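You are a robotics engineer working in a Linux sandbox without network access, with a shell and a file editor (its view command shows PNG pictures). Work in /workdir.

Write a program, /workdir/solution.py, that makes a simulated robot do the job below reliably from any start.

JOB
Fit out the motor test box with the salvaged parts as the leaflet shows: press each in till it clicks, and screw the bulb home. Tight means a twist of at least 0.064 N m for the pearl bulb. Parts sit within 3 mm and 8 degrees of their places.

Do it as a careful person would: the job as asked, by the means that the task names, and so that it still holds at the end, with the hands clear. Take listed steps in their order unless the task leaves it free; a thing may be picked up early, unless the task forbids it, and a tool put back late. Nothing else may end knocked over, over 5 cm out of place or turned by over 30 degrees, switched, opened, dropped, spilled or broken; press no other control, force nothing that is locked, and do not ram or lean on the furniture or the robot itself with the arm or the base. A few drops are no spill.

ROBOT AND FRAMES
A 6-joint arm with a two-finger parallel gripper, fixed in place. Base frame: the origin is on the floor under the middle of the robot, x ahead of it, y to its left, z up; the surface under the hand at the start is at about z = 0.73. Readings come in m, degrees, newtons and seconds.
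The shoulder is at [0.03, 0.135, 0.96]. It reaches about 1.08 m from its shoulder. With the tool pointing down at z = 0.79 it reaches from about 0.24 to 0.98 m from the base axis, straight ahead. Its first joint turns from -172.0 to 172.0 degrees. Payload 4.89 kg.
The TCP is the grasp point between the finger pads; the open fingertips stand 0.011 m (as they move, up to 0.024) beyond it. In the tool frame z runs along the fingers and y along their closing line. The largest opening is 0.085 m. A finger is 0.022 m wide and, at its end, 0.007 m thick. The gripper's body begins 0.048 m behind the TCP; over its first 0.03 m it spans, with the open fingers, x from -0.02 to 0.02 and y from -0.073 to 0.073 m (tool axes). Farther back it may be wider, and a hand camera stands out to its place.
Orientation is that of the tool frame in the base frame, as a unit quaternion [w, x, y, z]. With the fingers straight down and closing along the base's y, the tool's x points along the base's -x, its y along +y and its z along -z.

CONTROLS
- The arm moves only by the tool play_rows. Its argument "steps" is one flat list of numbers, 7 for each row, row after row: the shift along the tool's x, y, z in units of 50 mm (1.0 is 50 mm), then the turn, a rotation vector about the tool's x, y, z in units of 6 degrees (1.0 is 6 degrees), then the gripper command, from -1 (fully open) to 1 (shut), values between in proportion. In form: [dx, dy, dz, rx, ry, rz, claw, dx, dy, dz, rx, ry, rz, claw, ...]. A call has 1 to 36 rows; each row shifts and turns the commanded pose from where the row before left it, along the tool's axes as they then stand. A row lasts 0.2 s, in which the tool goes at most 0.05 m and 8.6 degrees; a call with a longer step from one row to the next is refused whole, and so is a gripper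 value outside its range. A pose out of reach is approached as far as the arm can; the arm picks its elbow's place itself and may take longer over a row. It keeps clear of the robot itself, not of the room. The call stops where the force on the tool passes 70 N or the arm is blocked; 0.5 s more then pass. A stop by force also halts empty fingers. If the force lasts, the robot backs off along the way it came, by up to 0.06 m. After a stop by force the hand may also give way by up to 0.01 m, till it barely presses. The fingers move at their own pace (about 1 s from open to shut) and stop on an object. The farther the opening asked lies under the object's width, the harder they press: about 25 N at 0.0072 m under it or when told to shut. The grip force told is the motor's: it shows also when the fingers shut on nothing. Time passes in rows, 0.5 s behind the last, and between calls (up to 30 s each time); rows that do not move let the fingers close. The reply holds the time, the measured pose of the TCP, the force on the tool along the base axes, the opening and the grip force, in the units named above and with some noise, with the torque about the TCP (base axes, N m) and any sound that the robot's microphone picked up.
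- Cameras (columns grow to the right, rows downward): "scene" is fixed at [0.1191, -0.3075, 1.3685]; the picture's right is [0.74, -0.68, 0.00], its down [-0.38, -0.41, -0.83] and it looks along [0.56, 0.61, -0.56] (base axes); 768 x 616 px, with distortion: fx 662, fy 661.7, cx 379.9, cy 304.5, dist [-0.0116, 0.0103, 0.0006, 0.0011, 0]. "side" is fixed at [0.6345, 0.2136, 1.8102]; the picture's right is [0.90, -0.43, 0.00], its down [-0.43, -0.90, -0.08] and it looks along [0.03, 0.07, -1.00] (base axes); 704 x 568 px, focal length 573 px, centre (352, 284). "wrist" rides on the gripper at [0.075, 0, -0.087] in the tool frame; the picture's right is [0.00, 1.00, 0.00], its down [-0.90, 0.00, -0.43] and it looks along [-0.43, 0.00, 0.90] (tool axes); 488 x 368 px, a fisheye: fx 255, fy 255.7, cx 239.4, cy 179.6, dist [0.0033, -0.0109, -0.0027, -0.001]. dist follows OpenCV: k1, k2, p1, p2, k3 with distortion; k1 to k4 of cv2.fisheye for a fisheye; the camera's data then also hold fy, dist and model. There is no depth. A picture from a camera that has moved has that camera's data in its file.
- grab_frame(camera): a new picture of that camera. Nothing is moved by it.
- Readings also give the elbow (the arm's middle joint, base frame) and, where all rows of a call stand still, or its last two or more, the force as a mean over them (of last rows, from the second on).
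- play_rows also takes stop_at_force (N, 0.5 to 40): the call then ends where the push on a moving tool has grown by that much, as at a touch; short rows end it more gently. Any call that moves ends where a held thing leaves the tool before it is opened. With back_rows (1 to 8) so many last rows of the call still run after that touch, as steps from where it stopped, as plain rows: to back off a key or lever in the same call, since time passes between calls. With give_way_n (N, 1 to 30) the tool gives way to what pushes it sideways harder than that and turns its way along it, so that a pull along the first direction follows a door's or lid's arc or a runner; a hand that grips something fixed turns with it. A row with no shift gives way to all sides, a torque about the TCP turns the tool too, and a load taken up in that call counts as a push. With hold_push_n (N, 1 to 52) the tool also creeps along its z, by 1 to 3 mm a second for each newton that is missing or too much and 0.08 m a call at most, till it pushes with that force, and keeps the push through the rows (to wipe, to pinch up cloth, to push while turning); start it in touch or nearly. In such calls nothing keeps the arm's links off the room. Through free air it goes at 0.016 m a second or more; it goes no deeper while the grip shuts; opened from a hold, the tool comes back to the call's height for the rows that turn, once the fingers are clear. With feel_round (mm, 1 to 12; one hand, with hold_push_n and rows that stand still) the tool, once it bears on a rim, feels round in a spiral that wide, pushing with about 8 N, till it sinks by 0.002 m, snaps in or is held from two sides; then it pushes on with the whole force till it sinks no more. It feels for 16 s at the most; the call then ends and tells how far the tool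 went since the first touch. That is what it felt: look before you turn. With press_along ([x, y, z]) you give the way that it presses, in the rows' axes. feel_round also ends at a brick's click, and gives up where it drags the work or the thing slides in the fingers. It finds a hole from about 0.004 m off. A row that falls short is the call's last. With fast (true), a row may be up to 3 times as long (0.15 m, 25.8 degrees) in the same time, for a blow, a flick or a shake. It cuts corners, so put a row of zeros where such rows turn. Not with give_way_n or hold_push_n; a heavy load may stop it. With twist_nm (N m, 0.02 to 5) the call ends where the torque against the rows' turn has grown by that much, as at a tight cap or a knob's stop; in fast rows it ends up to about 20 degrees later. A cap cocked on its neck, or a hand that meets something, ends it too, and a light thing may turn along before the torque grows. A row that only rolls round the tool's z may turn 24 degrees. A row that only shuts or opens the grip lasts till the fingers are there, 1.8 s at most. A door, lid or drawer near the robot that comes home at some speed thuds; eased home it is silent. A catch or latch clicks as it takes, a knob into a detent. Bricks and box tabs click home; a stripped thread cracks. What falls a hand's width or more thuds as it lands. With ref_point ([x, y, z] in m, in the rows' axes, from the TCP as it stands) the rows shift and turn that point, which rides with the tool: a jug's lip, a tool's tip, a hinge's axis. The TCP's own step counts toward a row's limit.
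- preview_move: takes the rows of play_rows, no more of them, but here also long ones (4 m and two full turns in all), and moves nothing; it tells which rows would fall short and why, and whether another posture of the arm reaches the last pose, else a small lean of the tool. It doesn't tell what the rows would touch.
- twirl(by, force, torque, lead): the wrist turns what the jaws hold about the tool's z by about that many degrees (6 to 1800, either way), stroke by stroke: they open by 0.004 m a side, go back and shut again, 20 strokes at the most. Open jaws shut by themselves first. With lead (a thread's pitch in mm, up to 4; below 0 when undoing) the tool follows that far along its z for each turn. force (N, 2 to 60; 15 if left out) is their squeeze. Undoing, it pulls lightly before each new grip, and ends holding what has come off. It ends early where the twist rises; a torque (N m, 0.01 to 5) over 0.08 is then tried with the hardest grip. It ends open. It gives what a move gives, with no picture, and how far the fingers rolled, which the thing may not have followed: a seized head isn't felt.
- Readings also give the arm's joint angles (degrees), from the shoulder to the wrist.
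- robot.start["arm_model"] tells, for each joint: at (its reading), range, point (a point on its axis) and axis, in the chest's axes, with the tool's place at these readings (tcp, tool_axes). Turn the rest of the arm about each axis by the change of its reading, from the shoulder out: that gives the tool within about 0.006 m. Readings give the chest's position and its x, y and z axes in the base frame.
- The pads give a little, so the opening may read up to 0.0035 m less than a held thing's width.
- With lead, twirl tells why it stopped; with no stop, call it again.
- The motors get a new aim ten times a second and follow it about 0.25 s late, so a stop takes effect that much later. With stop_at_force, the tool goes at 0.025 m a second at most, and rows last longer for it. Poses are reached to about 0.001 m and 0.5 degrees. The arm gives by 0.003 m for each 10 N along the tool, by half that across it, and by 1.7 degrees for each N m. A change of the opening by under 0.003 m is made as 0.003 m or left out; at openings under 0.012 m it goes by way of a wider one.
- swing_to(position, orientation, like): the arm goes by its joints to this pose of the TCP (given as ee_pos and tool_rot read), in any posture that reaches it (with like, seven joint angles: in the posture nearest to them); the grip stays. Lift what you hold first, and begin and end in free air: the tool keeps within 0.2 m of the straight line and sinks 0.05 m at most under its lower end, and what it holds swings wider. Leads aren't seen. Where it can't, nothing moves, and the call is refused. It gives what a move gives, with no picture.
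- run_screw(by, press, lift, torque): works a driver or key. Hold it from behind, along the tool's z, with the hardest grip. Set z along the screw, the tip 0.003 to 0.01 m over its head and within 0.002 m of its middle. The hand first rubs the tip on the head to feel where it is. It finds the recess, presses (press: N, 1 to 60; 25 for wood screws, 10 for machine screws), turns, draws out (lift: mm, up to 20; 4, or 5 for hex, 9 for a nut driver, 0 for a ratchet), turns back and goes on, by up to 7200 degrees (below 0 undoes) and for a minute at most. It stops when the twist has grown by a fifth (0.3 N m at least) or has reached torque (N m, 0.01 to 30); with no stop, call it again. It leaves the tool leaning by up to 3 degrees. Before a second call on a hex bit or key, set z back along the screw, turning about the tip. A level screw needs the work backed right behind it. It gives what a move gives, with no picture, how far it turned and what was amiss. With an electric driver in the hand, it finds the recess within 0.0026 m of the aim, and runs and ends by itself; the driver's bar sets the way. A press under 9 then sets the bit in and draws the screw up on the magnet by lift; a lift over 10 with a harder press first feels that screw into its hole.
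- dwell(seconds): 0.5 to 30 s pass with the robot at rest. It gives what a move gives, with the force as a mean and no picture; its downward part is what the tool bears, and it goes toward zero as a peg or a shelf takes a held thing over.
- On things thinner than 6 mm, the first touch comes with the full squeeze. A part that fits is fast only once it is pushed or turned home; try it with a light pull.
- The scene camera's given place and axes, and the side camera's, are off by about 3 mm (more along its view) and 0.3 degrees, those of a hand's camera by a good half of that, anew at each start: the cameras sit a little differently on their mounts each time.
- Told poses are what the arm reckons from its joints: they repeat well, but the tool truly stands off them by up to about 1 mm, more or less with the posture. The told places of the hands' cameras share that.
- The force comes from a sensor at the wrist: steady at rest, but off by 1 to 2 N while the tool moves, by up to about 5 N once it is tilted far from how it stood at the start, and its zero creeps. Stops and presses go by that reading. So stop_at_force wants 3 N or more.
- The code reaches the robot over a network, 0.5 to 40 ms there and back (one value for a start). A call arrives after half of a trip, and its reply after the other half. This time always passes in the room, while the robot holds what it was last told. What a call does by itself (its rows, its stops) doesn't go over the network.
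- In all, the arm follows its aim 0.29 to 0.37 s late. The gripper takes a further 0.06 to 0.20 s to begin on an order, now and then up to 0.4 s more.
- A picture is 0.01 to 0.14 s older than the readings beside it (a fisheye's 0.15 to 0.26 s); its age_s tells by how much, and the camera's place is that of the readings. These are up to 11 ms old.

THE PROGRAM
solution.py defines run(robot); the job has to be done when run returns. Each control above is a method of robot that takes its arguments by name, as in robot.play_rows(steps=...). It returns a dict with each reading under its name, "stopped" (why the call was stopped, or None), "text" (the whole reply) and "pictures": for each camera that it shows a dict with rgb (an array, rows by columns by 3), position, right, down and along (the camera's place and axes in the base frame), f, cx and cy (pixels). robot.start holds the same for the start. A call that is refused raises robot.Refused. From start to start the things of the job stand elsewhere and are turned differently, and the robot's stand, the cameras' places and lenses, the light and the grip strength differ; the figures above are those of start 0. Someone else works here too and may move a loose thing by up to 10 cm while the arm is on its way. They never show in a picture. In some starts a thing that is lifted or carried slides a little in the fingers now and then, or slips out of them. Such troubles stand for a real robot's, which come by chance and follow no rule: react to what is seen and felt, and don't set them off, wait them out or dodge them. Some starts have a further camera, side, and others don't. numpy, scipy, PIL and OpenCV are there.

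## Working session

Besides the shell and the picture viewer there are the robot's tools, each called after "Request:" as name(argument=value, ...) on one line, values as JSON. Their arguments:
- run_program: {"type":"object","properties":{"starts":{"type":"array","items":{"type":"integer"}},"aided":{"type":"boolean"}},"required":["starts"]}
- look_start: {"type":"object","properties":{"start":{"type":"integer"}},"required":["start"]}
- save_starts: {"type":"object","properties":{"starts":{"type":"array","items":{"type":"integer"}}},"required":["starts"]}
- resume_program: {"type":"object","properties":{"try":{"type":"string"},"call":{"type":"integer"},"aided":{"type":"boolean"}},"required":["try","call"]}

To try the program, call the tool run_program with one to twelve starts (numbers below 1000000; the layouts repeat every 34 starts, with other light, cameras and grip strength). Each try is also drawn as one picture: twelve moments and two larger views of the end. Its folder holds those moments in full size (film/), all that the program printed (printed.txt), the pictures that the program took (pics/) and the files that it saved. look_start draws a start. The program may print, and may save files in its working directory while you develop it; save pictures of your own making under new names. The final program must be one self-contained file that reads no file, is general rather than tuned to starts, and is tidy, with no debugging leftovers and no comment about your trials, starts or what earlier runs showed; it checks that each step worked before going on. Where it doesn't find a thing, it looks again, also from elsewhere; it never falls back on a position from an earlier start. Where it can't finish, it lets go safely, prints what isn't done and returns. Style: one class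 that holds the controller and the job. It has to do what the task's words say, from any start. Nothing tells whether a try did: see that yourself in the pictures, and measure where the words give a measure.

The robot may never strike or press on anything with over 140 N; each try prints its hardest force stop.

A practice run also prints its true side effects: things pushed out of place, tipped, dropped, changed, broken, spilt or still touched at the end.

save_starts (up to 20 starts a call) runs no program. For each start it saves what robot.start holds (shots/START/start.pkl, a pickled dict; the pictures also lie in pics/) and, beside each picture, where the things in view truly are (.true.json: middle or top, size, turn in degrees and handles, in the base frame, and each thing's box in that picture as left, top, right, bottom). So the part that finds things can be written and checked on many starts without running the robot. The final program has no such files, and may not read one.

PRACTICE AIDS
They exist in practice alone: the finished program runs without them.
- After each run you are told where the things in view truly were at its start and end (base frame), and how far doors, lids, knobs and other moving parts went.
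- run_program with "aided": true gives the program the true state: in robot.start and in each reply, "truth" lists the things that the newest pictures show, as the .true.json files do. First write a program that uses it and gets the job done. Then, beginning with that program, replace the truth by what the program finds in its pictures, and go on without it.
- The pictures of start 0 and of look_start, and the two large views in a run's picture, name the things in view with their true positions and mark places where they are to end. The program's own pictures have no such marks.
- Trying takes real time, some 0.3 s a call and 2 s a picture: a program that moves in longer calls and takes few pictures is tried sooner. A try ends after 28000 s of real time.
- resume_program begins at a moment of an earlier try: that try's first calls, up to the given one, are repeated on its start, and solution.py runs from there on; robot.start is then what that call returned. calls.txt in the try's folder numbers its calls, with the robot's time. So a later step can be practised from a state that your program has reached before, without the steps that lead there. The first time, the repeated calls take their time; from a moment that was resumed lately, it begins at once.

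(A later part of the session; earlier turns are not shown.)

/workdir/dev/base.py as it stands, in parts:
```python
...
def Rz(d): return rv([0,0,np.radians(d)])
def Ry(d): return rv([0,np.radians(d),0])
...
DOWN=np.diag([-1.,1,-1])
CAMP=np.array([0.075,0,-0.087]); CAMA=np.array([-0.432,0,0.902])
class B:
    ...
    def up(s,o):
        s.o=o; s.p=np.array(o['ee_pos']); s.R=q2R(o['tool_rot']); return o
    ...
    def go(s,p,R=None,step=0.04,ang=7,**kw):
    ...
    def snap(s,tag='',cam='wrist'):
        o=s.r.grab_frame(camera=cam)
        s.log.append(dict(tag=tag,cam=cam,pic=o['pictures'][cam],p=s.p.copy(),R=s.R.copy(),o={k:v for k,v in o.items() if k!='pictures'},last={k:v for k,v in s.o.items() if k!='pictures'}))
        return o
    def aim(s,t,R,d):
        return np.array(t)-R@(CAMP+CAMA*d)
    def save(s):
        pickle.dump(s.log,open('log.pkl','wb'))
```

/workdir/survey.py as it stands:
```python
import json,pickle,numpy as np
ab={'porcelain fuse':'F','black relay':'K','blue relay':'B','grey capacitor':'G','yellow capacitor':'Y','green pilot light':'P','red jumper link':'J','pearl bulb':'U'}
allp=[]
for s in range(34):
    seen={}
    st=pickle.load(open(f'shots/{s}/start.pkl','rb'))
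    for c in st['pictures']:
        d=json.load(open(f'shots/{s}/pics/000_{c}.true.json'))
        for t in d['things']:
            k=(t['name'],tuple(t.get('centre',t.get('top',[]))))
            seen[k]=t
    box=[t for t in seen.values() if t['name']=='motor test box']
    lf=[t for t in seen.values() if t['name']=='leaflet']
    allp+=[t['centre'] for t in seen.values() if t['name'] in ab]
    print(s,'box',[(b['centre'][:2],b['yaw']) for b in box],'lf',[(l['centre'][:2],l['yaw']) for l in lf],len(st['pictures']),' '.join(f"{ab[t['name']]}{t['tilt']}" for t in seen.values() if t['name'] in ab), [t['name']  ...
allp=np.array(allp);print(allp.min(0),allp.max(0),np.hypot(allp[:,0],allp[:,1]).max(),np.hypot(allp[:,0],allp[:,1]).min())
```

```bash
cd /workdir; ls runs/004_start0 runs/004_start0/pics | head -60; cut -c1-300 runs/004_start0/printed.txt; head -8 runs/004_start0/calls.txt | cut -c1-200
```

```text
runs/004_start0:
calls.txt
film
film.png
log.pkl
pics
printed.txt
solution.py

runs/004_start0/pics:
000_scene.json
000_scene.png
000_side.json
000_side.png
000_wrist.json
000_wrist.png
002_wrist.json
002_wrist.png
008_wrist.json
008_wrist.png
010_wrist.json
010_wrist.png
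012_wrist.json
012_wrist.png
014_wrist.json
014_wrist.png
016_wrist.json
016_wrist.png
019_wrist.json
019_wrist.png
022_wrist.json
022_wrist.png
024_wrist.json
024_wrist.png
027_wrist.json
027_wrist.png
029_wrist.json
029_wrist.png
031_wrist.json
031_wrist.png
033_wrist.json
033_wrist.png
/workdir/runs/004_start0 2
dict_keys(['stopped', 'text', 'time', 'ee_pos', 'tool_rot', 'ft_force', 'ft_torque', 'opening', 'grip_force', 'joint angles', 'elbow', 'chest position', 'chest axes', 'truth', 'pictures', 'arm_model'])
[{'name': 'porcelain fuse', 'centre': [0.817, 0.062, 0.741], 'size': [0.02, 0.044, 0.041], 'yaw': -3.0, 'tilt': 100, 'foot_top_z': [0.728, 0.754]}, {'name': 'porcelain fuse', 'centre': [0.479, 0.613, 0.752], 'size': [0.02, 0.044, 0.041], 'yaw': -131.0, 'tilt': 103, 'foot_top_z': [0.726, 0.778]}, {'n
0.40765810012817383
time: 1.1
ee_pos: [0.6004, 0.2704, 0.9798]
tool_rot: [-0.001, 0.0, 1.0, -0.001]
ft_force: [0.5, -0.4, 0.4]
ft_torque: [0.06, 0.06, 0.01]
opening: 0.0853
grip_force: 0.1
joint angles: [13.8, 17.1, 0.0, 94.4, 111.4, 90.1, 13.8]
elbow: [0.18, 0.037, 1.3659]
joints allow a turn about the tool's z of: [160.0, -180.0]
chest position: [0.0001, 0.0, 0.9599]
chest axes: [[1.0, 0.0, -0.0001], [0.0, 1.0, 0.0], [0.0001, 0.0, 1.0]]
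dict_keys(['stopped', 'text', 'time', 'ee_pos', 'tool_rot', 'ft_force', 'ft_torque', 'opening', 'grip_force', 'joint angles', 'elbow', "joints allow a turn about the tool's z of", 'chest position', 'chest axes', 'truth', 'pictures']) dict_keys([])
0.8208377361297607
taken
dict_keys(['stopped', 'text', 'taken', 'truth', 'pictures'])
1.9 [0.6001 0.2704 0.9799] [0.0, 0.0, 1.0, 0.0]
2.7 [0.6001 0.2704 0.9799] [0.0, 0.0, 1.0, 0.0]
3.5 [0.6001 0.2704 0.9799] [0.0, 0.0, 1.0, 0.0]
5.1 [ 0.     -0.0002  0.    ] [-0.001, 0.0, 1.0, -0.001] [21.6, 36.1, 0.0, 90.1, 126.1, 90.1, 21.6]
6.1 [-0.0001 -0.0005  0.0001] [-0.001, 0.0, 1.0, 0.0] [19.5, 42.9, 0.0, 77.6, 120.4, 90.0, 19.5]
7.5 [-0.0003  0.     -0.0005] [0.002, 0.0, 1.0, 0.003] [13.0, 30.6, 0.0, 100.0, 130.9, 89.7, 13.0]
8.5 [ 0.0006  0.     -0.0003] [-0.003, 0.0, 1.0, -0.002] [11.8, 37.9, 0.0, 86.8, 124.4, 90.2, 11.8]
9.9 [ 0.0001 -0.0001  0.0003] [0.003, -0.001, 1.0, 0.003] [3.5, 26.8, 0.0, 106.3, 133.5, 89.7, 3.4]
11.0 [-0.0001  0.0004 -0.0008] [-0.002, -0.001, 1.0, -0.002] [3.3, 34.3, 0.0, 93.4, 127.4, 90.2, 3.2]
14.6 [ 0.0007  0.0005 -0.0007] [0.213, 0.0, 0.977, 0.002] [10.2, 39.5, 0.0, 90.0, 153.9, 94.1, 9.3]
15.9 [-0.0008  0.0005  0.0002] [0.218, -0.001, 0.976, 0.0] [9.6, 38.2, 0.0, 76.9, 140.0, 94.1, 8.6]
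17.4 [-0.0002  0.0003  0.0002] [0.22, 0.0, 0.976, 0.001] [18.4, 43.9, 0.0, 81.7, 149.9, 97.7, 16.7]
18.6 [ 0.0007 -0.0001 -0.0006] [0.213, -0.001, 0.977, 0.001] [17.1, 43.7, 0.0, 66.8, 134.2, 96.9, 15.5]
20.0 [0.0004 0.0001 0.0001] [0.216, 0.0, 0.976, -0.003] [25.7, 50.3, 0.0, 68.7, 141.6, 100.8, 23.5]
21.2 [-0.0011 -0.0007 -0.0003] [0.217, 0.0, 0.976, 0.0] [24.1, 50.9, 0.0, 53.7, 127.6, 99.9, 22.0]
{'stopped': None, 'text': 'would fall short: row 1, 2 (row 1: joint 6 at its end (1 is at the shoulder); short by 0.001 m and 59.0 degrees; no clear posture reaches the last pose from here)', 'would fall short': 'row 1, 2 (row 1: joint 6 at its end (1 is at the shoulder); short by 0.001 m and 59.0 d
1 1.1 s play_rows
2 1.1 s grab_frame
3 1.9 s play_rows
4 2.7 s play_rows
5 3.5 s play_rows
6 5.1 s play_rows
7 5.1 s grab_frame
8 6.1 s play_rows
```

```bash
cd /workdir; cat > dev/mont.py <<'E'
import sys,cv2,numpy as np
def mont(ims,cols,scale=1,out='pics/a.png'):
    ims=[cv2.resize(i,None,fx=scale,fy=scale,interpolation=cv2.INTER_CUBIC if scale>=1 else cv2.INTER_AREA) for i in ims]
    h=max(i.shape[0] for i in ims);w=max(i.shape[1] for i in ims)
    ims=[cv2.copyMakeBorder(i,0,h-i.shape[0],0,w-i.shape[1],0) for i in ims]
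    while len(ims)%cols: ims.append(np.zeros_like(ims[0]))
    cv2.imwrite(out,np.vstack([np.hstack(ims[i:i+cols]) for i in range(0,len(ims),cols)]))
if __name__=='__main__':
    mont([cv2.imread(f) for f in sys.argv[4:]],int(sys.argv[2]),float(sys.argv[3]),sys.argv[1])
E
cd runs/004_start0/pics; python3 /workdir/dev/mont.py /workdir/pics/a.png 2 2 008_wrist.png 010_wrist.png 016_wrist.png 019_wrist.png;  python3 /workdir/dev/mont.py /workdir/pics/b.png 2 2 022_wrist.png 024_wrist.png 031_wrist.png 029_wrist.png
```

```text
(no output)
```

View /workdir/pics/a.png

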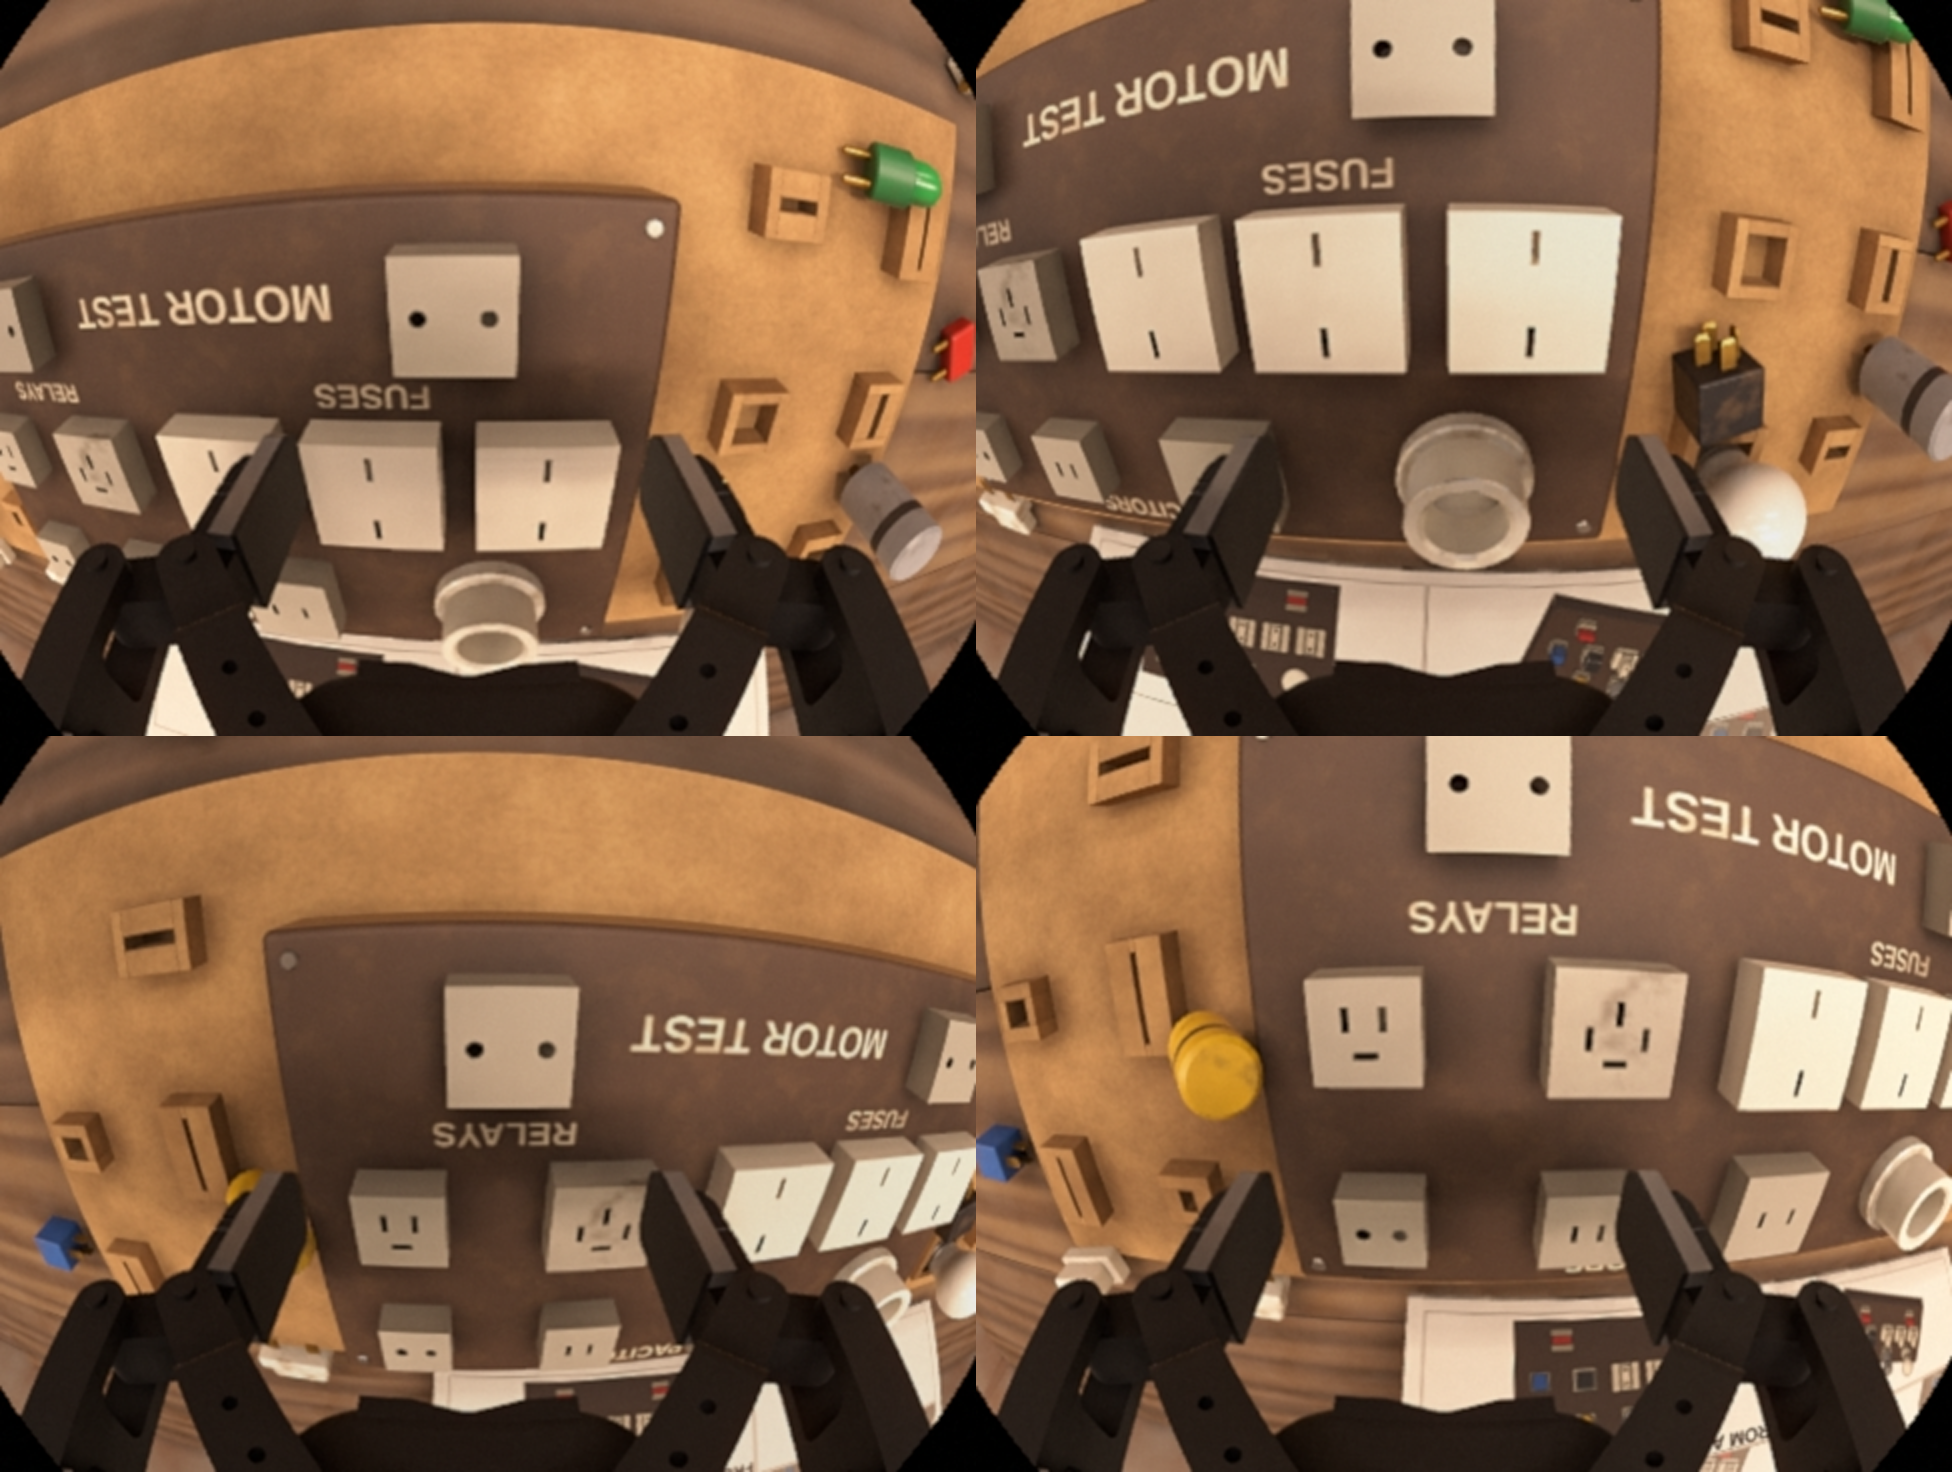

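View /workdir/pics/b.png

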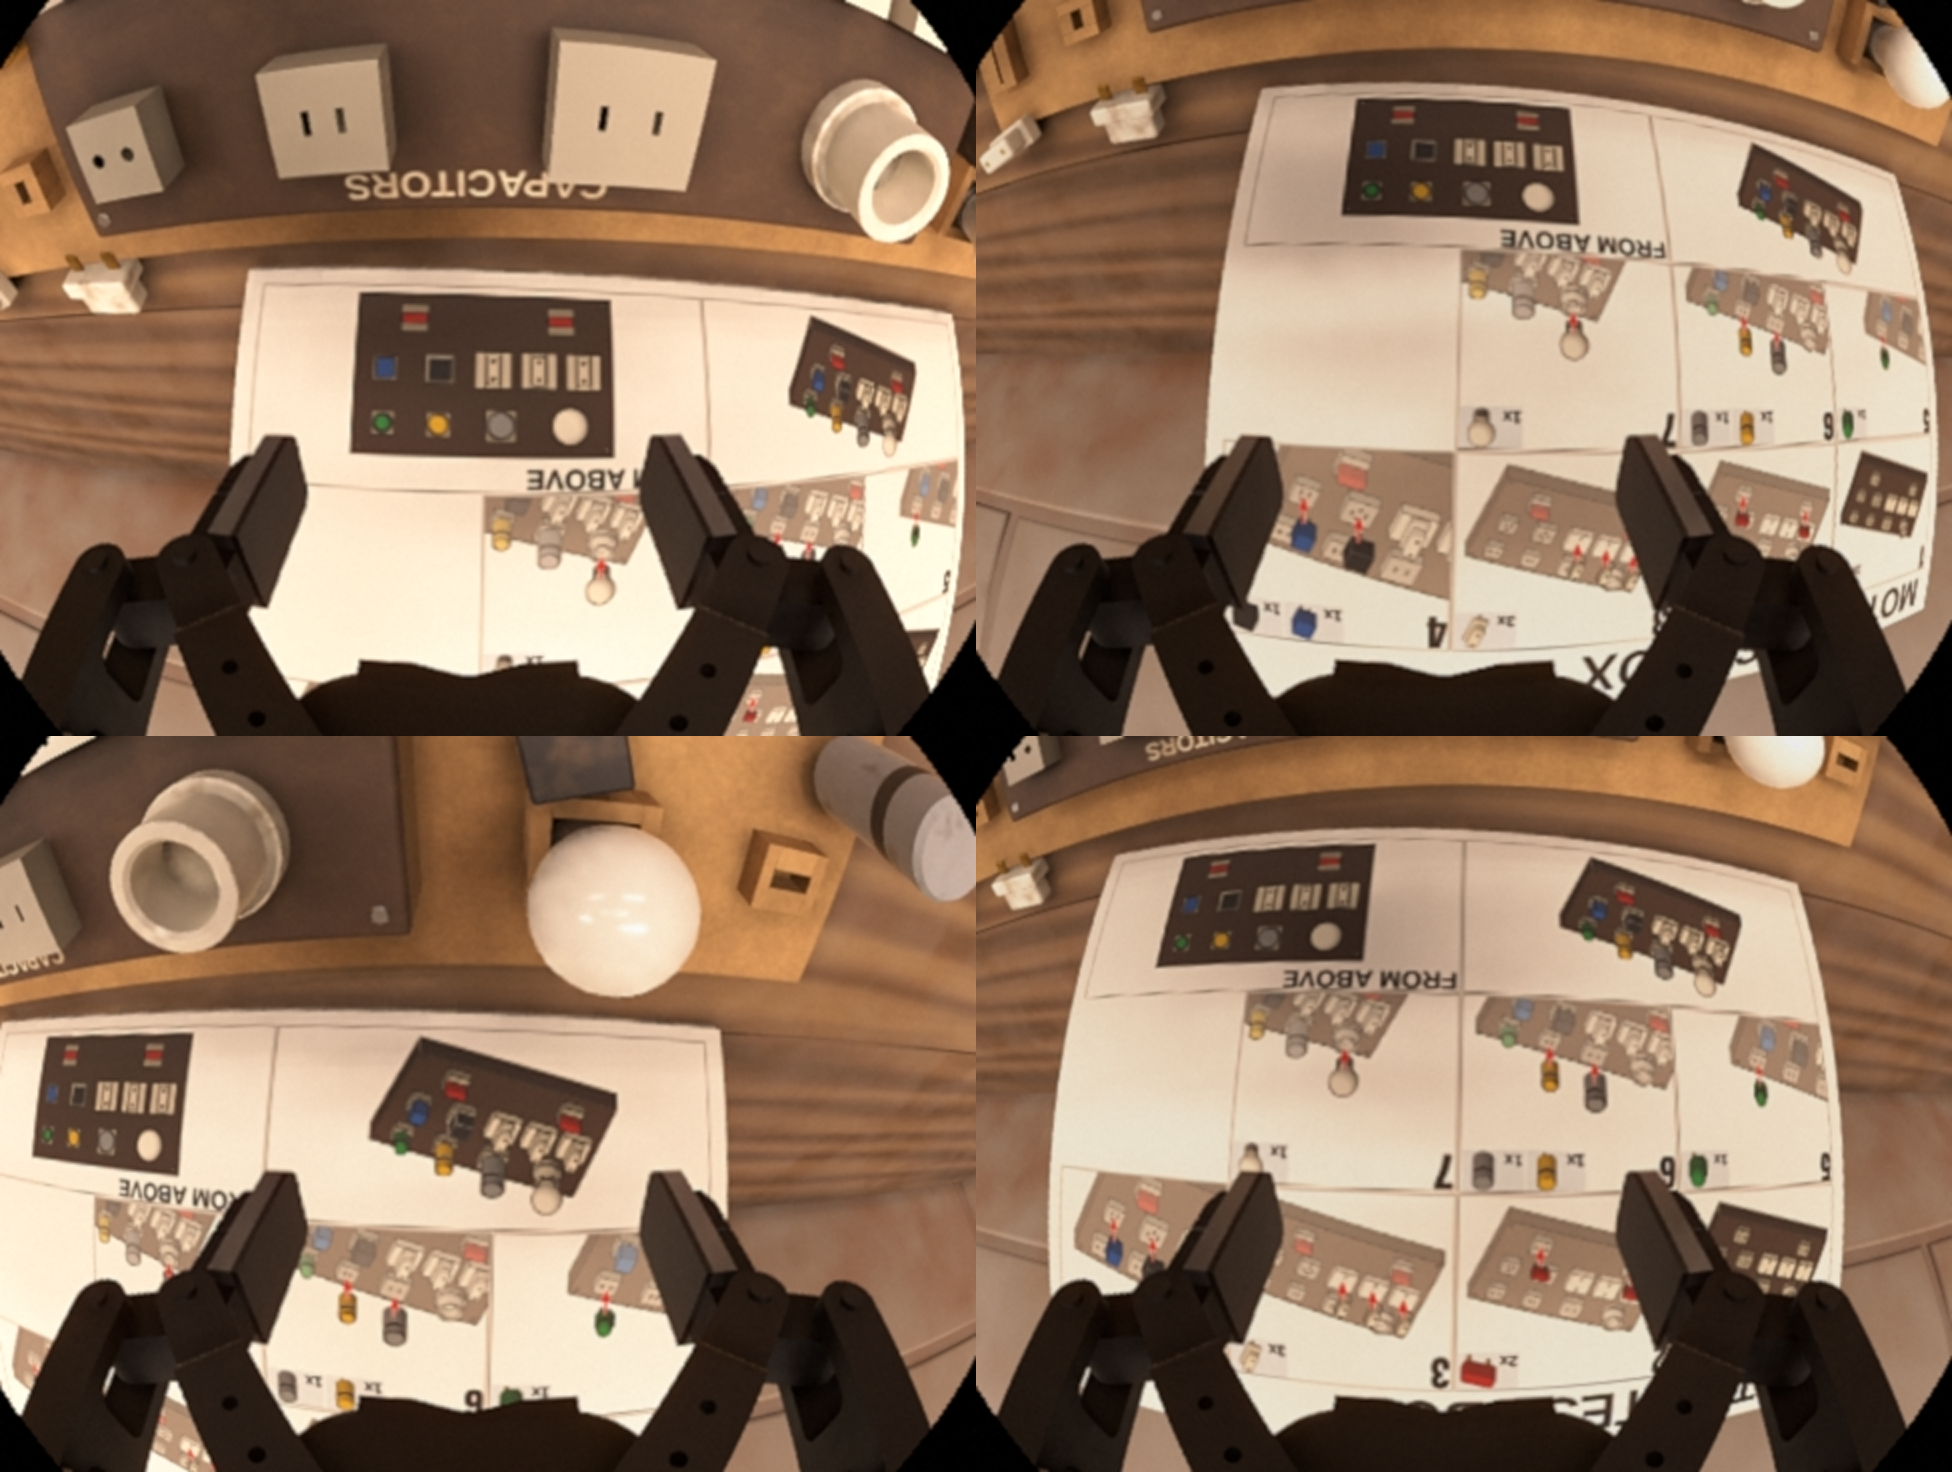

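```bash
cd /workdir; cat > dev/cam.py <<'E'
import numpy as np, cv2
class Cam:
    def __init__(s,pic):
        s.p=np.array(pic['position'],float)
        R=np.array([pic['right'],pic['down'],pic['along']],float).T
        u,_,v=np.linalg.svd(R); s.R=u@v
        s.f=np.array([pic['f'],pic.get('fy',pic['f'])]); s.c=np.array([pic['cx'],pic['cy']])
        s.k=np.array(pic.get('dist',np.zeros(5))); s.fish=pic.get('model')=='fisheye'; s.rgb=pic['rgb']
    def proj(s,P):
        q=(np.asarray(P)-s.p)@s.R; k=s.k
        if s.fish:
            r=np.hypot(q[...,0],q[...,1])+1e-12; t=np.arctan2(r,q[...,2]); t2=t*t
            xy=q[...,:2]*(t*(1+t2*(k[0]+t2*(k[1]+t2*(k[2]+t2*k[3]))))/r)[...,None]
        else:
            x=q[...,0]/q[...,2];y=q[...,1]/q[...,2];r=x*x+y*y;g=1+r*(k[0]+r*(k[1]+r*k[4]))
            xy=np.stack([x*g+2*k[2]*x*y+k[3]*(r+2*x*x),y*g+k[2]*(r+2*y*y)+2*k[3]*x*y],-1)
        return xy*s.f+s.c
def ortho(cam,o,ex,ey,hx,hy,res,grid=0.01,lab=None):
    a=np.arange(-hx,hx+res/2,res);b=np.arange(-hy,hy+res/2,res)
    P=np.array(o)+a[None,:,None]*np.array(ex)+b[:,None,None]*np.array(ey)
    uv=cam.proj(P).astype(np.float32)
    im=cv2.remap(np.ascontiguousarray(cam.rgb[...,::-1]),uv[...,0],uv[...,1],cv2.INTER_CUBIC)
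    if grid:
        ov=im.copy(); lab=lab or (0,0)
        for g in np.arange(-50,50)*grid:
            i=int(round((g-lab[0]+hx)/res)); j=int(round((g-lab[1]+hy)/res))
            cv2.line(ov,(i,0),(i,len(b)),(255,255,0),1); cv2.line(ov,(0,j),(len(a),j),(255,255,0),1)
        im=cv2.addWeighted(im,.72,ov,.28,0)
        for g in np.arange(-50,50)*grid:
            i=int(round((g-lab[0]+hx)/res)); j=int(round((g-lab[1]+hy)/res))
            cv2.putText(im,'%d'%round(g*1000),(i+1,10),0,.33,(255,255,0)); cv2.putText(im,'%d'%round(g*1000),(0,j-1),0,.33,(255,255,0))
    return im
E
cat > dev/t1.py <<'E'
import sys; sys.path.insert(0,'dev')
from base import *; from cam import *; from mont import mont
from scipy.optimize import least_squares
L=pickle.load(open('runs/004_start0/log.pkl','rb'))
C=[Cam(l['pic']) for l in L]
for l,c in zip(L[:4],C): print(l['R'].T@(c.p-l['p']), (l['R'].T@c.R).ravel())
# triangulate hand-picked corners (2x montage coords)
def tri(obs):
    r=least_squares(lambda P:np.concatenate([C[i].proj(P)-((np.array(uv)+.5)/2-.5) for i,uv in obs]),[0.67,0.27,0.78]); return (r.x-[.67,.27,.73])*1000,np.abs(r.fun).max()
for n,o in dict(j=[(1,(417,318)),(2,(1382-976,48))],jc=[(1,(517,377)),(2,(1494-976,116))],f=[(1,(547,470)),(2,(1535-976,247))],fc=[(1,(476,550)),(2,(1448-976,373))],M=[(1,(329,321)),(2,(1287-976,87))],
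  b=[(5,(401,1247-736)),(6,(1365-976,1056-736))],k=[(5,(600,1248-736)),(6,(1615-976,1064-736))],hold=[(1,(722,451)),(2,(1728-976,298))]).items(): print(n,tri(o))
st=pickle.load(open('shots/0/start.pkl','rb'))
im=ortho(Cam(st['pictures']['side']),[.66,.27,.754],[0,1,0],[1,0,0],.34,.16,.0004,0.02,(0,-.01))
im2=ortho(C[0],[.67,.27,.786],[0,1,0],[1,0,0],.17,.11,.0002,0.01)
mont([im,im2],1)
E
python3 dev/t1.py
```

```text
[ 0.0756 -0.0007 -0.0867] [ 0.0003 -0.902  -0.4317  1.      0.      0.0006 -0.0006 -0.4317  0.902 ]
[ 0.0758 -0.0009 -0.0863] [ 0.0001 -0.9014 -0.4329  1.      0.0001  0.0001 -0.0001 -0.4329  0.9014]
[ 0.0756 -0.0005 -0.0865] [-0.0001 -0.902  -0.4318  1.     -0.0001 -0.0001  0.0001 -0.4318  0.902 ]
[ 0.0759 -0.0004 -0.0868] [ 0.0001 -0.9015 -0.4328  1.      0.0002 -0.      0.0001 -0.4328  0.9015]
j (array([-67.237 ,  81.7909,  59.5545]), np.float64(0.762072290946179))
jc (array([-49.6862, 108.7831,  59.6929]), np.float64(1.1793864757202641))
f (array([-16.7552, 119.6725,  59.6963]), np.float64(0.7728973404784938))
fc (array([18.6318, 97.2479, 60.6915]), np.float64(0.6632899963709633))
M (array([-60.9217,  52.6492,  44.728 ]), np.float64(0.15028824104004457))
b (array([   4.0009, -126.1476,   57.585 ]), np.float64(1.5221914451988994))
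k (array([  5.484 , -57.1782,  58.2504]), np.float64(1.7016823546819637))
hold (array([  8.7973, 204.5853,  18.1892]), np.float64(1.2341710656643272))
```

View /workdir/pics/a.png

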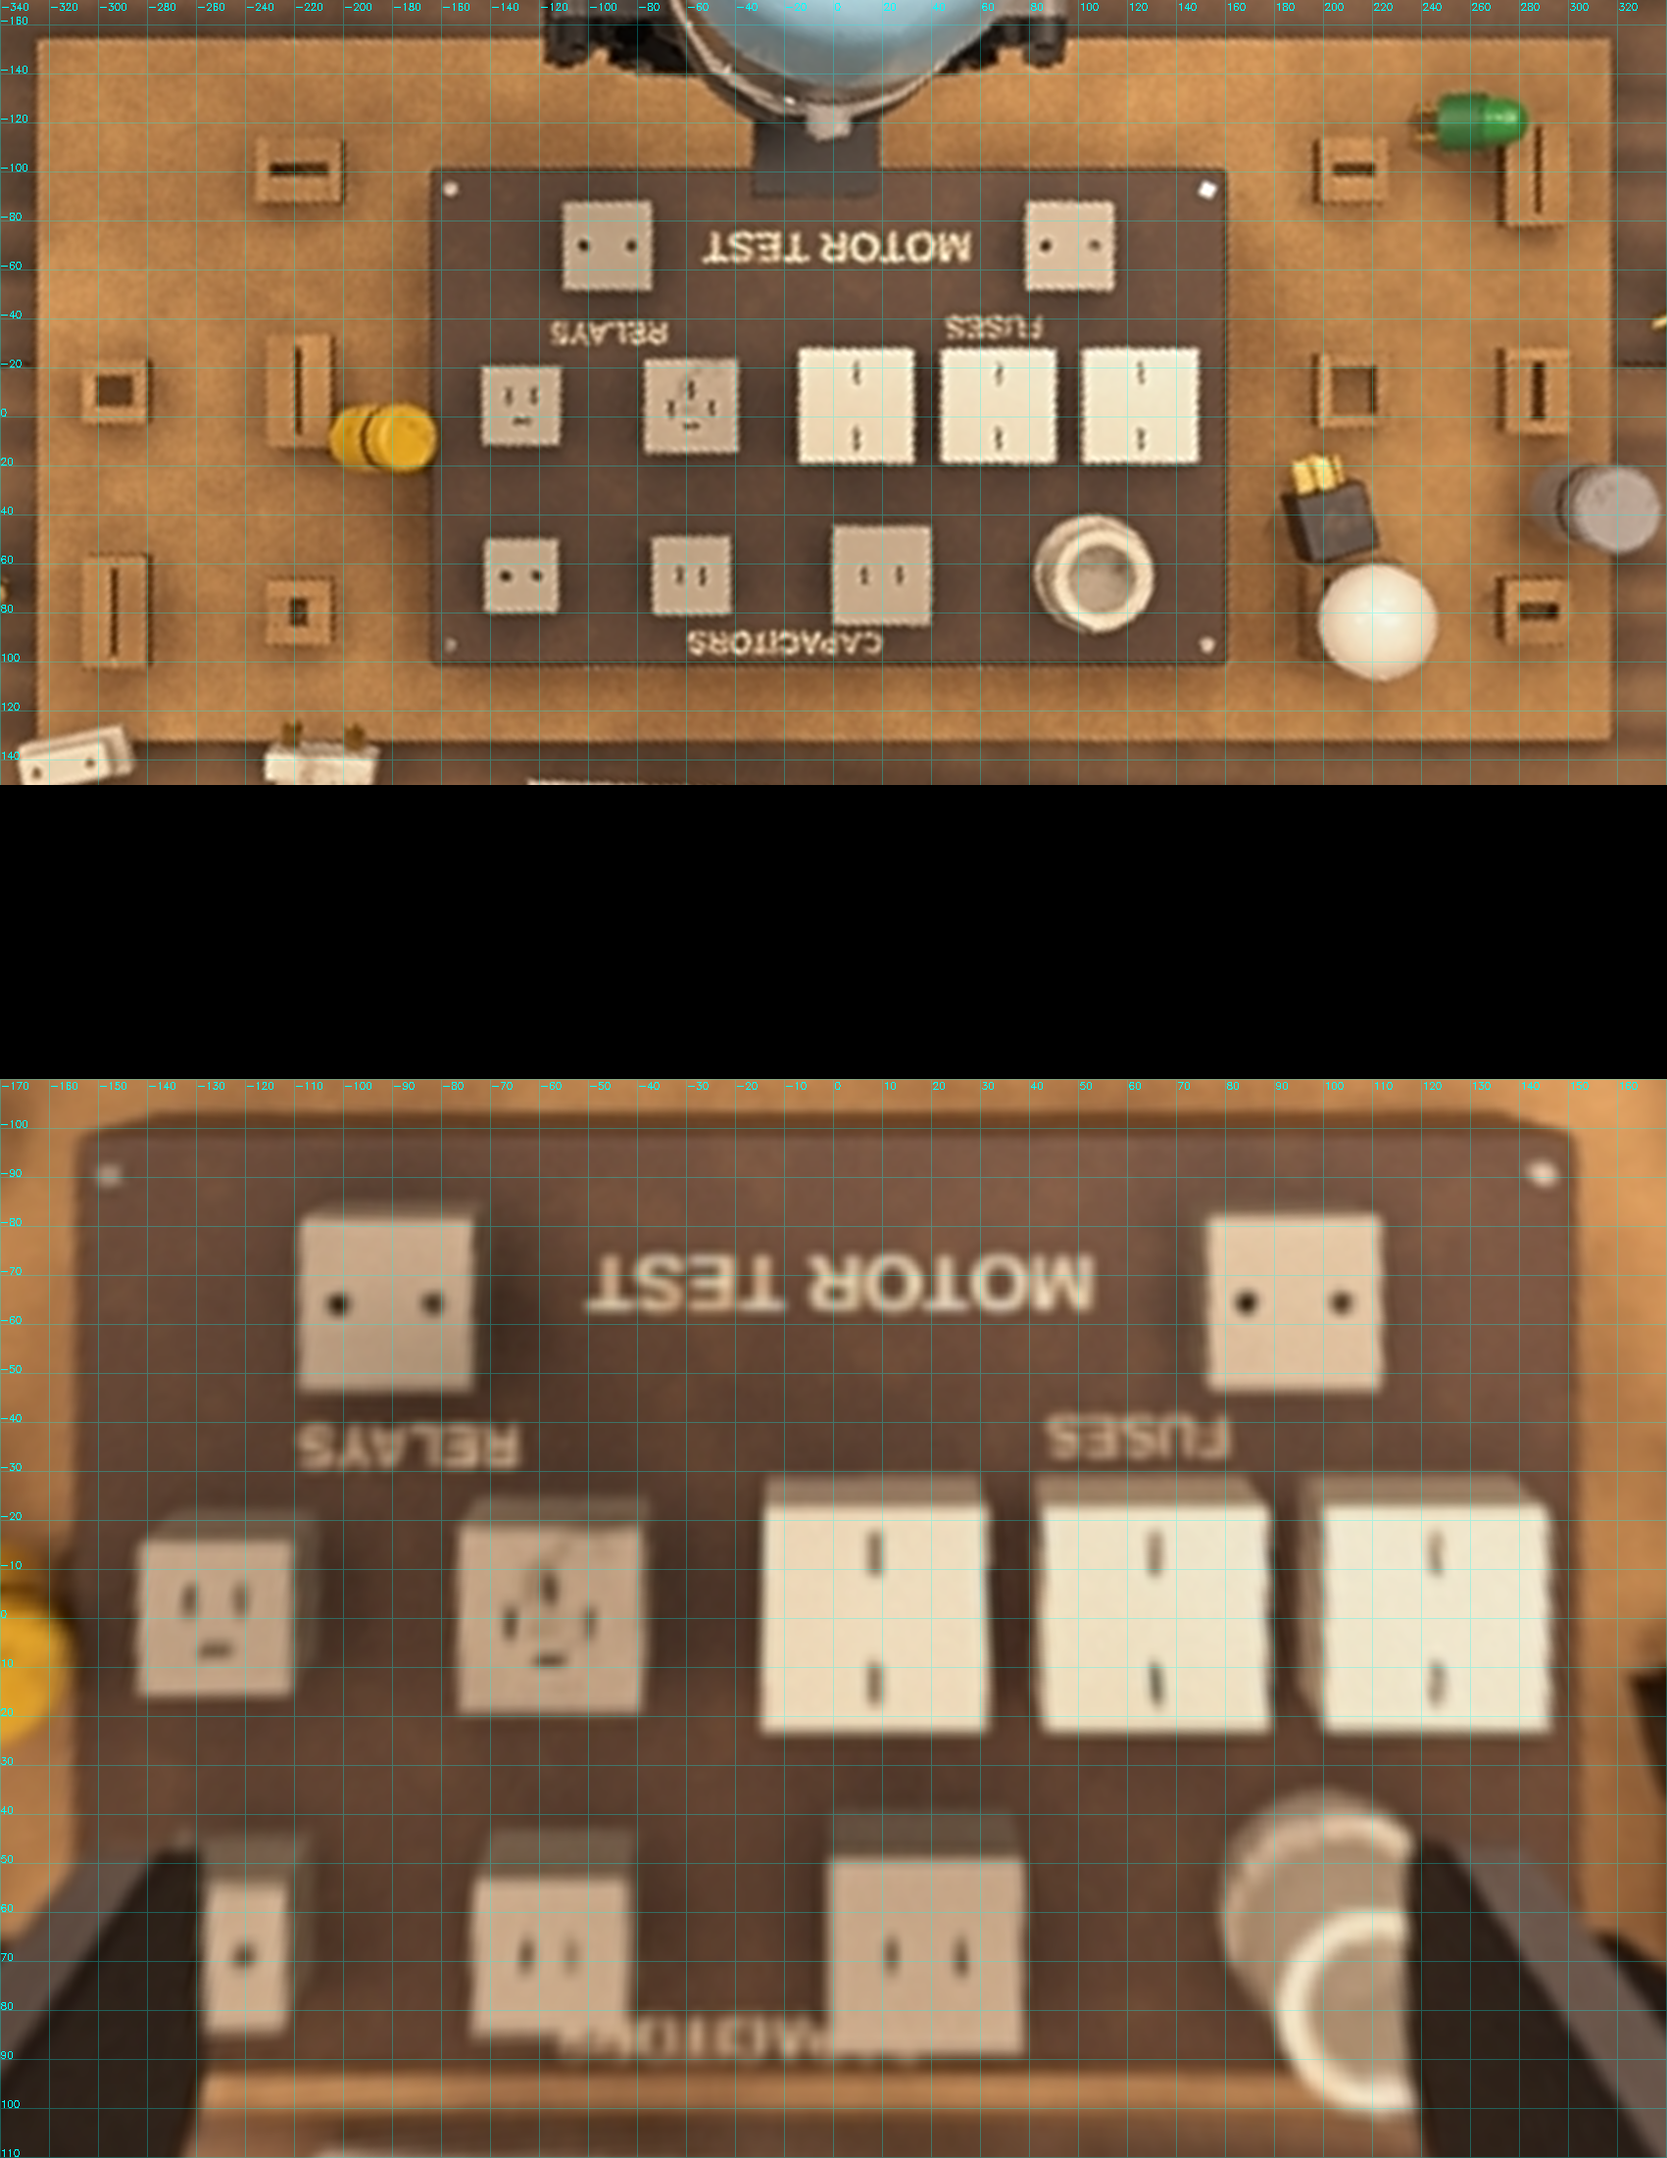

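```bash
cd /workdir
cat >> dev/base.py <<'E'
def ik(p,R):
    z=R[:,2]; W=p-0.242*z-[0.06,0,0.96]
    q1=np.arctan2(W[1],W[0])-np.arcsin(0.134/np.hypot(W[0],W[1]))
    er=np.array([np.cos(q1),np.sin(q1),0]); ey=np.array([-np.sin(q1),np.cos(q1),0])
    u=np.cross(z,ey); u/=np.linalg.norm(u); V=W-0.1*u; a,h=V@er,V[2]; d=np.hypot(a,h)
    c=(d*d-.425**2-.392**2)/(2*.425*.392); q4=np.arccos(np.clip(c,-1,1))
    q2=np.arctan2(a,h)-np.arctan2(.392*np.sin(q4),.425+.392*np.cos(q4))
    q5=q2+q4+np.arctan2(u[2],u@er); q6=np.arccos(z@ey); q7=np.arctan2(u@R[:,1],-u@R[:,0])
    return np.degrees([q1,q2,q4,q5,q6,q7])
def travel(b,p,R,**kw):
    q0=ik(b.p,b.R)[5]; q1=ik(np.array(p,float),R)[5]
    if abs(q1-q0)>120:
        for k in range(2): b.go(b.p,b.R@Rz((q1-q0)/2),ang=8)
    return b.go(p,R,**kw)
def still(b,n=2,**kw): return b.up(b.r.play_rows(steps=[0,0,0,0,0,0,b.g]*n,**kw))
E
python3 - <<'E'
import sys; sys.path.insert(0,'dev')
from base import *
for l in pickle.load(open('runs/004_start0/log.pkl','rb'))[::3]: print(ik(l['p'],l['R']),l['last']['joint angles'])
E
cat dev/base.py - > solution.py <<'E'
def run(robot):
    b=B(robot); T=robot.start['truth']
    c=np.array([t for t in T if t['name']=='motor test box'][0]['centre']); c[2]=0.79
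    for yaw,tilt,d,off in [(0,0,.3,(0,0)),(0,20,.22,(0,.07)),(0,20,.22,(0,-.07)),(90,10,.25,(-.02,0)),(90,25,.2,(-.02,.08)),(-90,10,.25,(-.02,0)),(-90,25,.2,(-.02,-.08)),(170,25,.28,(-.03,0)),(30,25,.2,(0,.25)),(-30,25,.2,(0,-.25)),(0,0,.2,(0,-.25)),(0,0,.2,(0,.25))]:
        R=Rz(yaw)@Ry(tilt)@DOWN; p=b.aim(c+[*off,0],R,d)
        travel(b,p,R); o=still(b); print(b.p-p,np.degrees(Rot.from_matrix(R.T@b.R).as_rotvec()),ik(b.p,b.R),o['joint angles']); b.snap('box')
    for i,t in enumerate(T):
        if t['name'] in('motor test box','fittings board','leaflet'): continue
        c=np.array(t['centre'])
        for yaw,tilt in [(0,15),(-70,-20),(0,-25),(70,-20)]:
            R=Rz(yaw)@Ry(tilt)@DOWN
            ray=R@np.array([-.28,0,.96]); 
            d=max(.10,((0.845+(R@CAMP)[2])-c[2])/-ray[2]); p=c-d*ray-R@CAMP
            if ik(p,R)[2]<15 or (p[0]>0.8 and abs(p[1]-.35)<.33): continue
            travel(b,p,R); o=still(b); b.snap((i,t))
    b.go(b.p+[0,0,.1])
    b.save()
E
```

```text
[ 13.8044  17.1508  94.4107 111.4229  90.0839  13.8046] [13.8, 17.1, 0.0, 94.4, 111.4, 90.1, 13.8]
[ 12.9747  30.6323  99.8947 130.8275  89.7165  12.9754] [13.0, 30.6, 0.0, 100.0, 130.9, 89.7, 13.0]
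[  3.3171  34.2853  93.3808 127.4242  90.2158   3.203 ] [3.3, 34.3, 0.0, 93.4, 127.4, 90.2, 3.2]
[ 18.4288  43.9173  81.7347 149.9406  97.6878  16.7721] [18.4, 43.9, 0.0, 81.7, 149.9, 97.7, 16.7]
[ 24.097   50.8396  53.7521 127.7156  99.9623  22.054 ] [24.1, 50.9, 0.0, 53.7, 127.6, 99.9, 22.0]
```

Request:
run_program(starts=[0], aided=true)

```text
start 0: the program ran to its end; ended at 227 s after 158 calls; force stops 0; side effects: none; picture: runs/005_start0/film.png
truly, at the start (base frame, m): porcelain fuse middle [0.817, 0.062, 0.741], turned -3.0 degrees; porcelain fuse middle [0.479, 0.613, 0.752], turned -131.0 degrees; porcelain fuse middle [0.811, -0.037, 0.75], turned 12.0 degrees; black relay middle [0.707, 0.473, 0.756], turned 25.0 degrees; blue relay middle [0.742, -0.086, 0.742], turned -4.0 degrees; grey capacitor middle [0.705, 0.574, 0.776], turned -144.0 degrees; yellow capacitor middle [0.679, 0.088, 0.768], turned 60.0 degrees; green pilot light middle [0.551, 0.532, 0.757], turned -9.0 degrees; red jumper link middle [0.635, 0.634, 0.736], turned 24.0 degrees; red jumper link middle [0.476, 0.07, 0.748], turned -57.0 degrees; pearl bulb middle [0.75, 0.485, 0.778], turned -90.0 degrees; motor test box middle [0.67, 0.27, 0.773], turned -90.0 degrees; fittings board middle [0.66, 0.27, 0.745], turned -90.0 degrees; leaflet middle [0.928, 0.353, 0.863], turned -93.0 degrees
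truly, at the end (base frame, m): porcelain fuse middle [0.817, 0.062, 0.741], turned -3.0 degrees; porcelain fuse middle [0.479, 0.613, 0.752], turned -131.0 degrees; porcelain fuse middle [0.811, -0.037, 0.75], turned 12.0 degrees; black relay middle [0.707, 0.473, 0.756], turned 25.0 degrees; blue relay middle [0.742, -0.086, 0.742], turned -4.0 degrees; grey capacitor middle [0.705, 0.574, 0.776], turned -144.0 degrees; yellow capacitor middle [0.679, 0.088, 0.768], turned 60.0 degrees; green pilot light middle [0.551, 0.532, 0.757], turned -9.0 degrees; red jumper link middle [0.635, 0.634, 0.736], turned 24.0 degrees; red jumper link middle [0.476, 0.07, 0.748], turned -57.0 degrees; pearl bulb middle [0.75, 0.485, 0.778], turned -90.0 degrees; leaflet middle [0.928, 0.353, 0.863], turned -93.0 degrees; motor test box middle [0.67, 0.27, 0.773], turned -90.0 degrees; fittings board middle [0.66, 0.27, 0.745], turned -90.0 degrees
[0.0002 0.0001 0.    ] [0. 0. 0.] [ 13.3988  19.1255  92.732  111.8575  90.      13.3988] [13.4, 19.1, 0.0, 92.8, 111.9, 90.0, 13.4]
[-0.0003  0.0003  0.    ] [ 0.    -0.077  0.   ] [15.7798 45.4289 58.7789 84.9795 84.683  14.8785] [15.8, 45.4, 0.0, 58.8, 85.0, 84.7, 14.9]
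[ 0.0005 -0.0002  0.0001] [ 0.    -0.077  0.   ] [ 5.2333 38.3489 71.0405 89.5429 88.2189  4.9217] [5.2, 38.3, 0.0, 71.1, 89.6, 88.3, 4.9]
[ 0.      0.0004 -0.0004] [-0.3897 -0.0149 -0.1969] [ 15.5701  27.2873  87.17   111.3712  99.5095 -74.3359] [15.6, 27.2, 0.0, 87.3, 111.5, 99.5, -74.4]
[0.0002 0.0005 0.0001] [0.3606 0.084  0.246 ] [ 29.1791  42.9446  69.6561 100.0753 111.9142 -58.2205] [29.2, 42.9, 0.0, 69.7, 100.1, 112.0, -58.2]
[ 0.      0.0002 -0.0001] [-0.0808  0.1467 -0.0071] [  9.6301  24.0467  93.458  119.3004  80.0115  99.787 ] [9.6, 24.0, 0.0, 93.5, 119.3, 80.0, 99.8]
[-0.0005 -0.0001  0.0002] [ 0.0175 -0.0127 -0.0791] [ -7.3979  23.6719 104.8547 125.0735  65.2372  81.7609] [-7.4, 23.7, 0.0, 104.8, 125.0, 65.3, 81.7]
[-0.0001  0.0003  0.0004] [0.2223 0.1507 0.0447] [  18.5085   15.0092  110.8888  148.4183  101.5042 -153.7939] [18.6, 15.0, 0.0, 110.8, 148.4, 101.6, -153.7]
[-0.0078 -0.0214  0.0063] [ 0.5267 -3.9063  1.2608] [29.945  73.3645  6.9586 59.2239 90.589   1.1906] [29.9, 73.6, 0.0, 6.5, 58.9, 90.6, 1.2]
[ 0.001  -0.0001  0.0013] [ 0.1547 -0.0489 -0.186 ] [-14.1972  38.0504  75.0088  88.9035  83.5531  14.2017] [-14.2, 38.0, 0.0, 75.1, 89.0, 83.6, 14.3]
[0.0001 0.0002 0.0002] [0.1146 0.3438 0.2292] [-10.9201  22.8148 102.321  124.8196  90.177  -10.6905] [-10.9, 22.8, 0.0, 102.4, 124.9, 90.1, -10.7]
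[-0.0005 -0.0006 -0.    ] [-0.1146 -0.3438 -0.1146] [ 31.2574  46.561   62.4114 109.3258  90.0801  31.1426] [31.3, 46.6, 0.0, 62.3, 109.2, 90.1, 31.1]
```

```bash
cd /workdir; cat > dev/t2.py <<'E'
import sys; sys.path.insert(0,'dev')
from base import *; from cam import *; from mont import mont
L=pickle.load(open(sys.argv[1]+'/log.pkl','rb'))
ims=[]
for k,l in enumerate(L):
    if l['tag']=='box': continue
    i,t=l['tag']; c=Cam(l['pic']); o=np.array(t['centre']); d=o-c.p; dist=np.linalg.norm(d); d/=dist
    ex=np.cross(d,[0,0,1]) if d[2]>-.97 else -c.R[:,0]; ex-=d*(ex@d); ex/=np.linalg.norm(ex); ey=np.cross(d,ex)
    im=ortho(c,o,ex,ey,.036,.036,.0003,0); cv2.putText(im,f'{k} {dist:.2f}',(2,12),0,.4,(255,255,0)); ims.append(im)
mont(ims,8)
E
python3 dev/t2.py runs/005_start0
```

```text
(no output)
```

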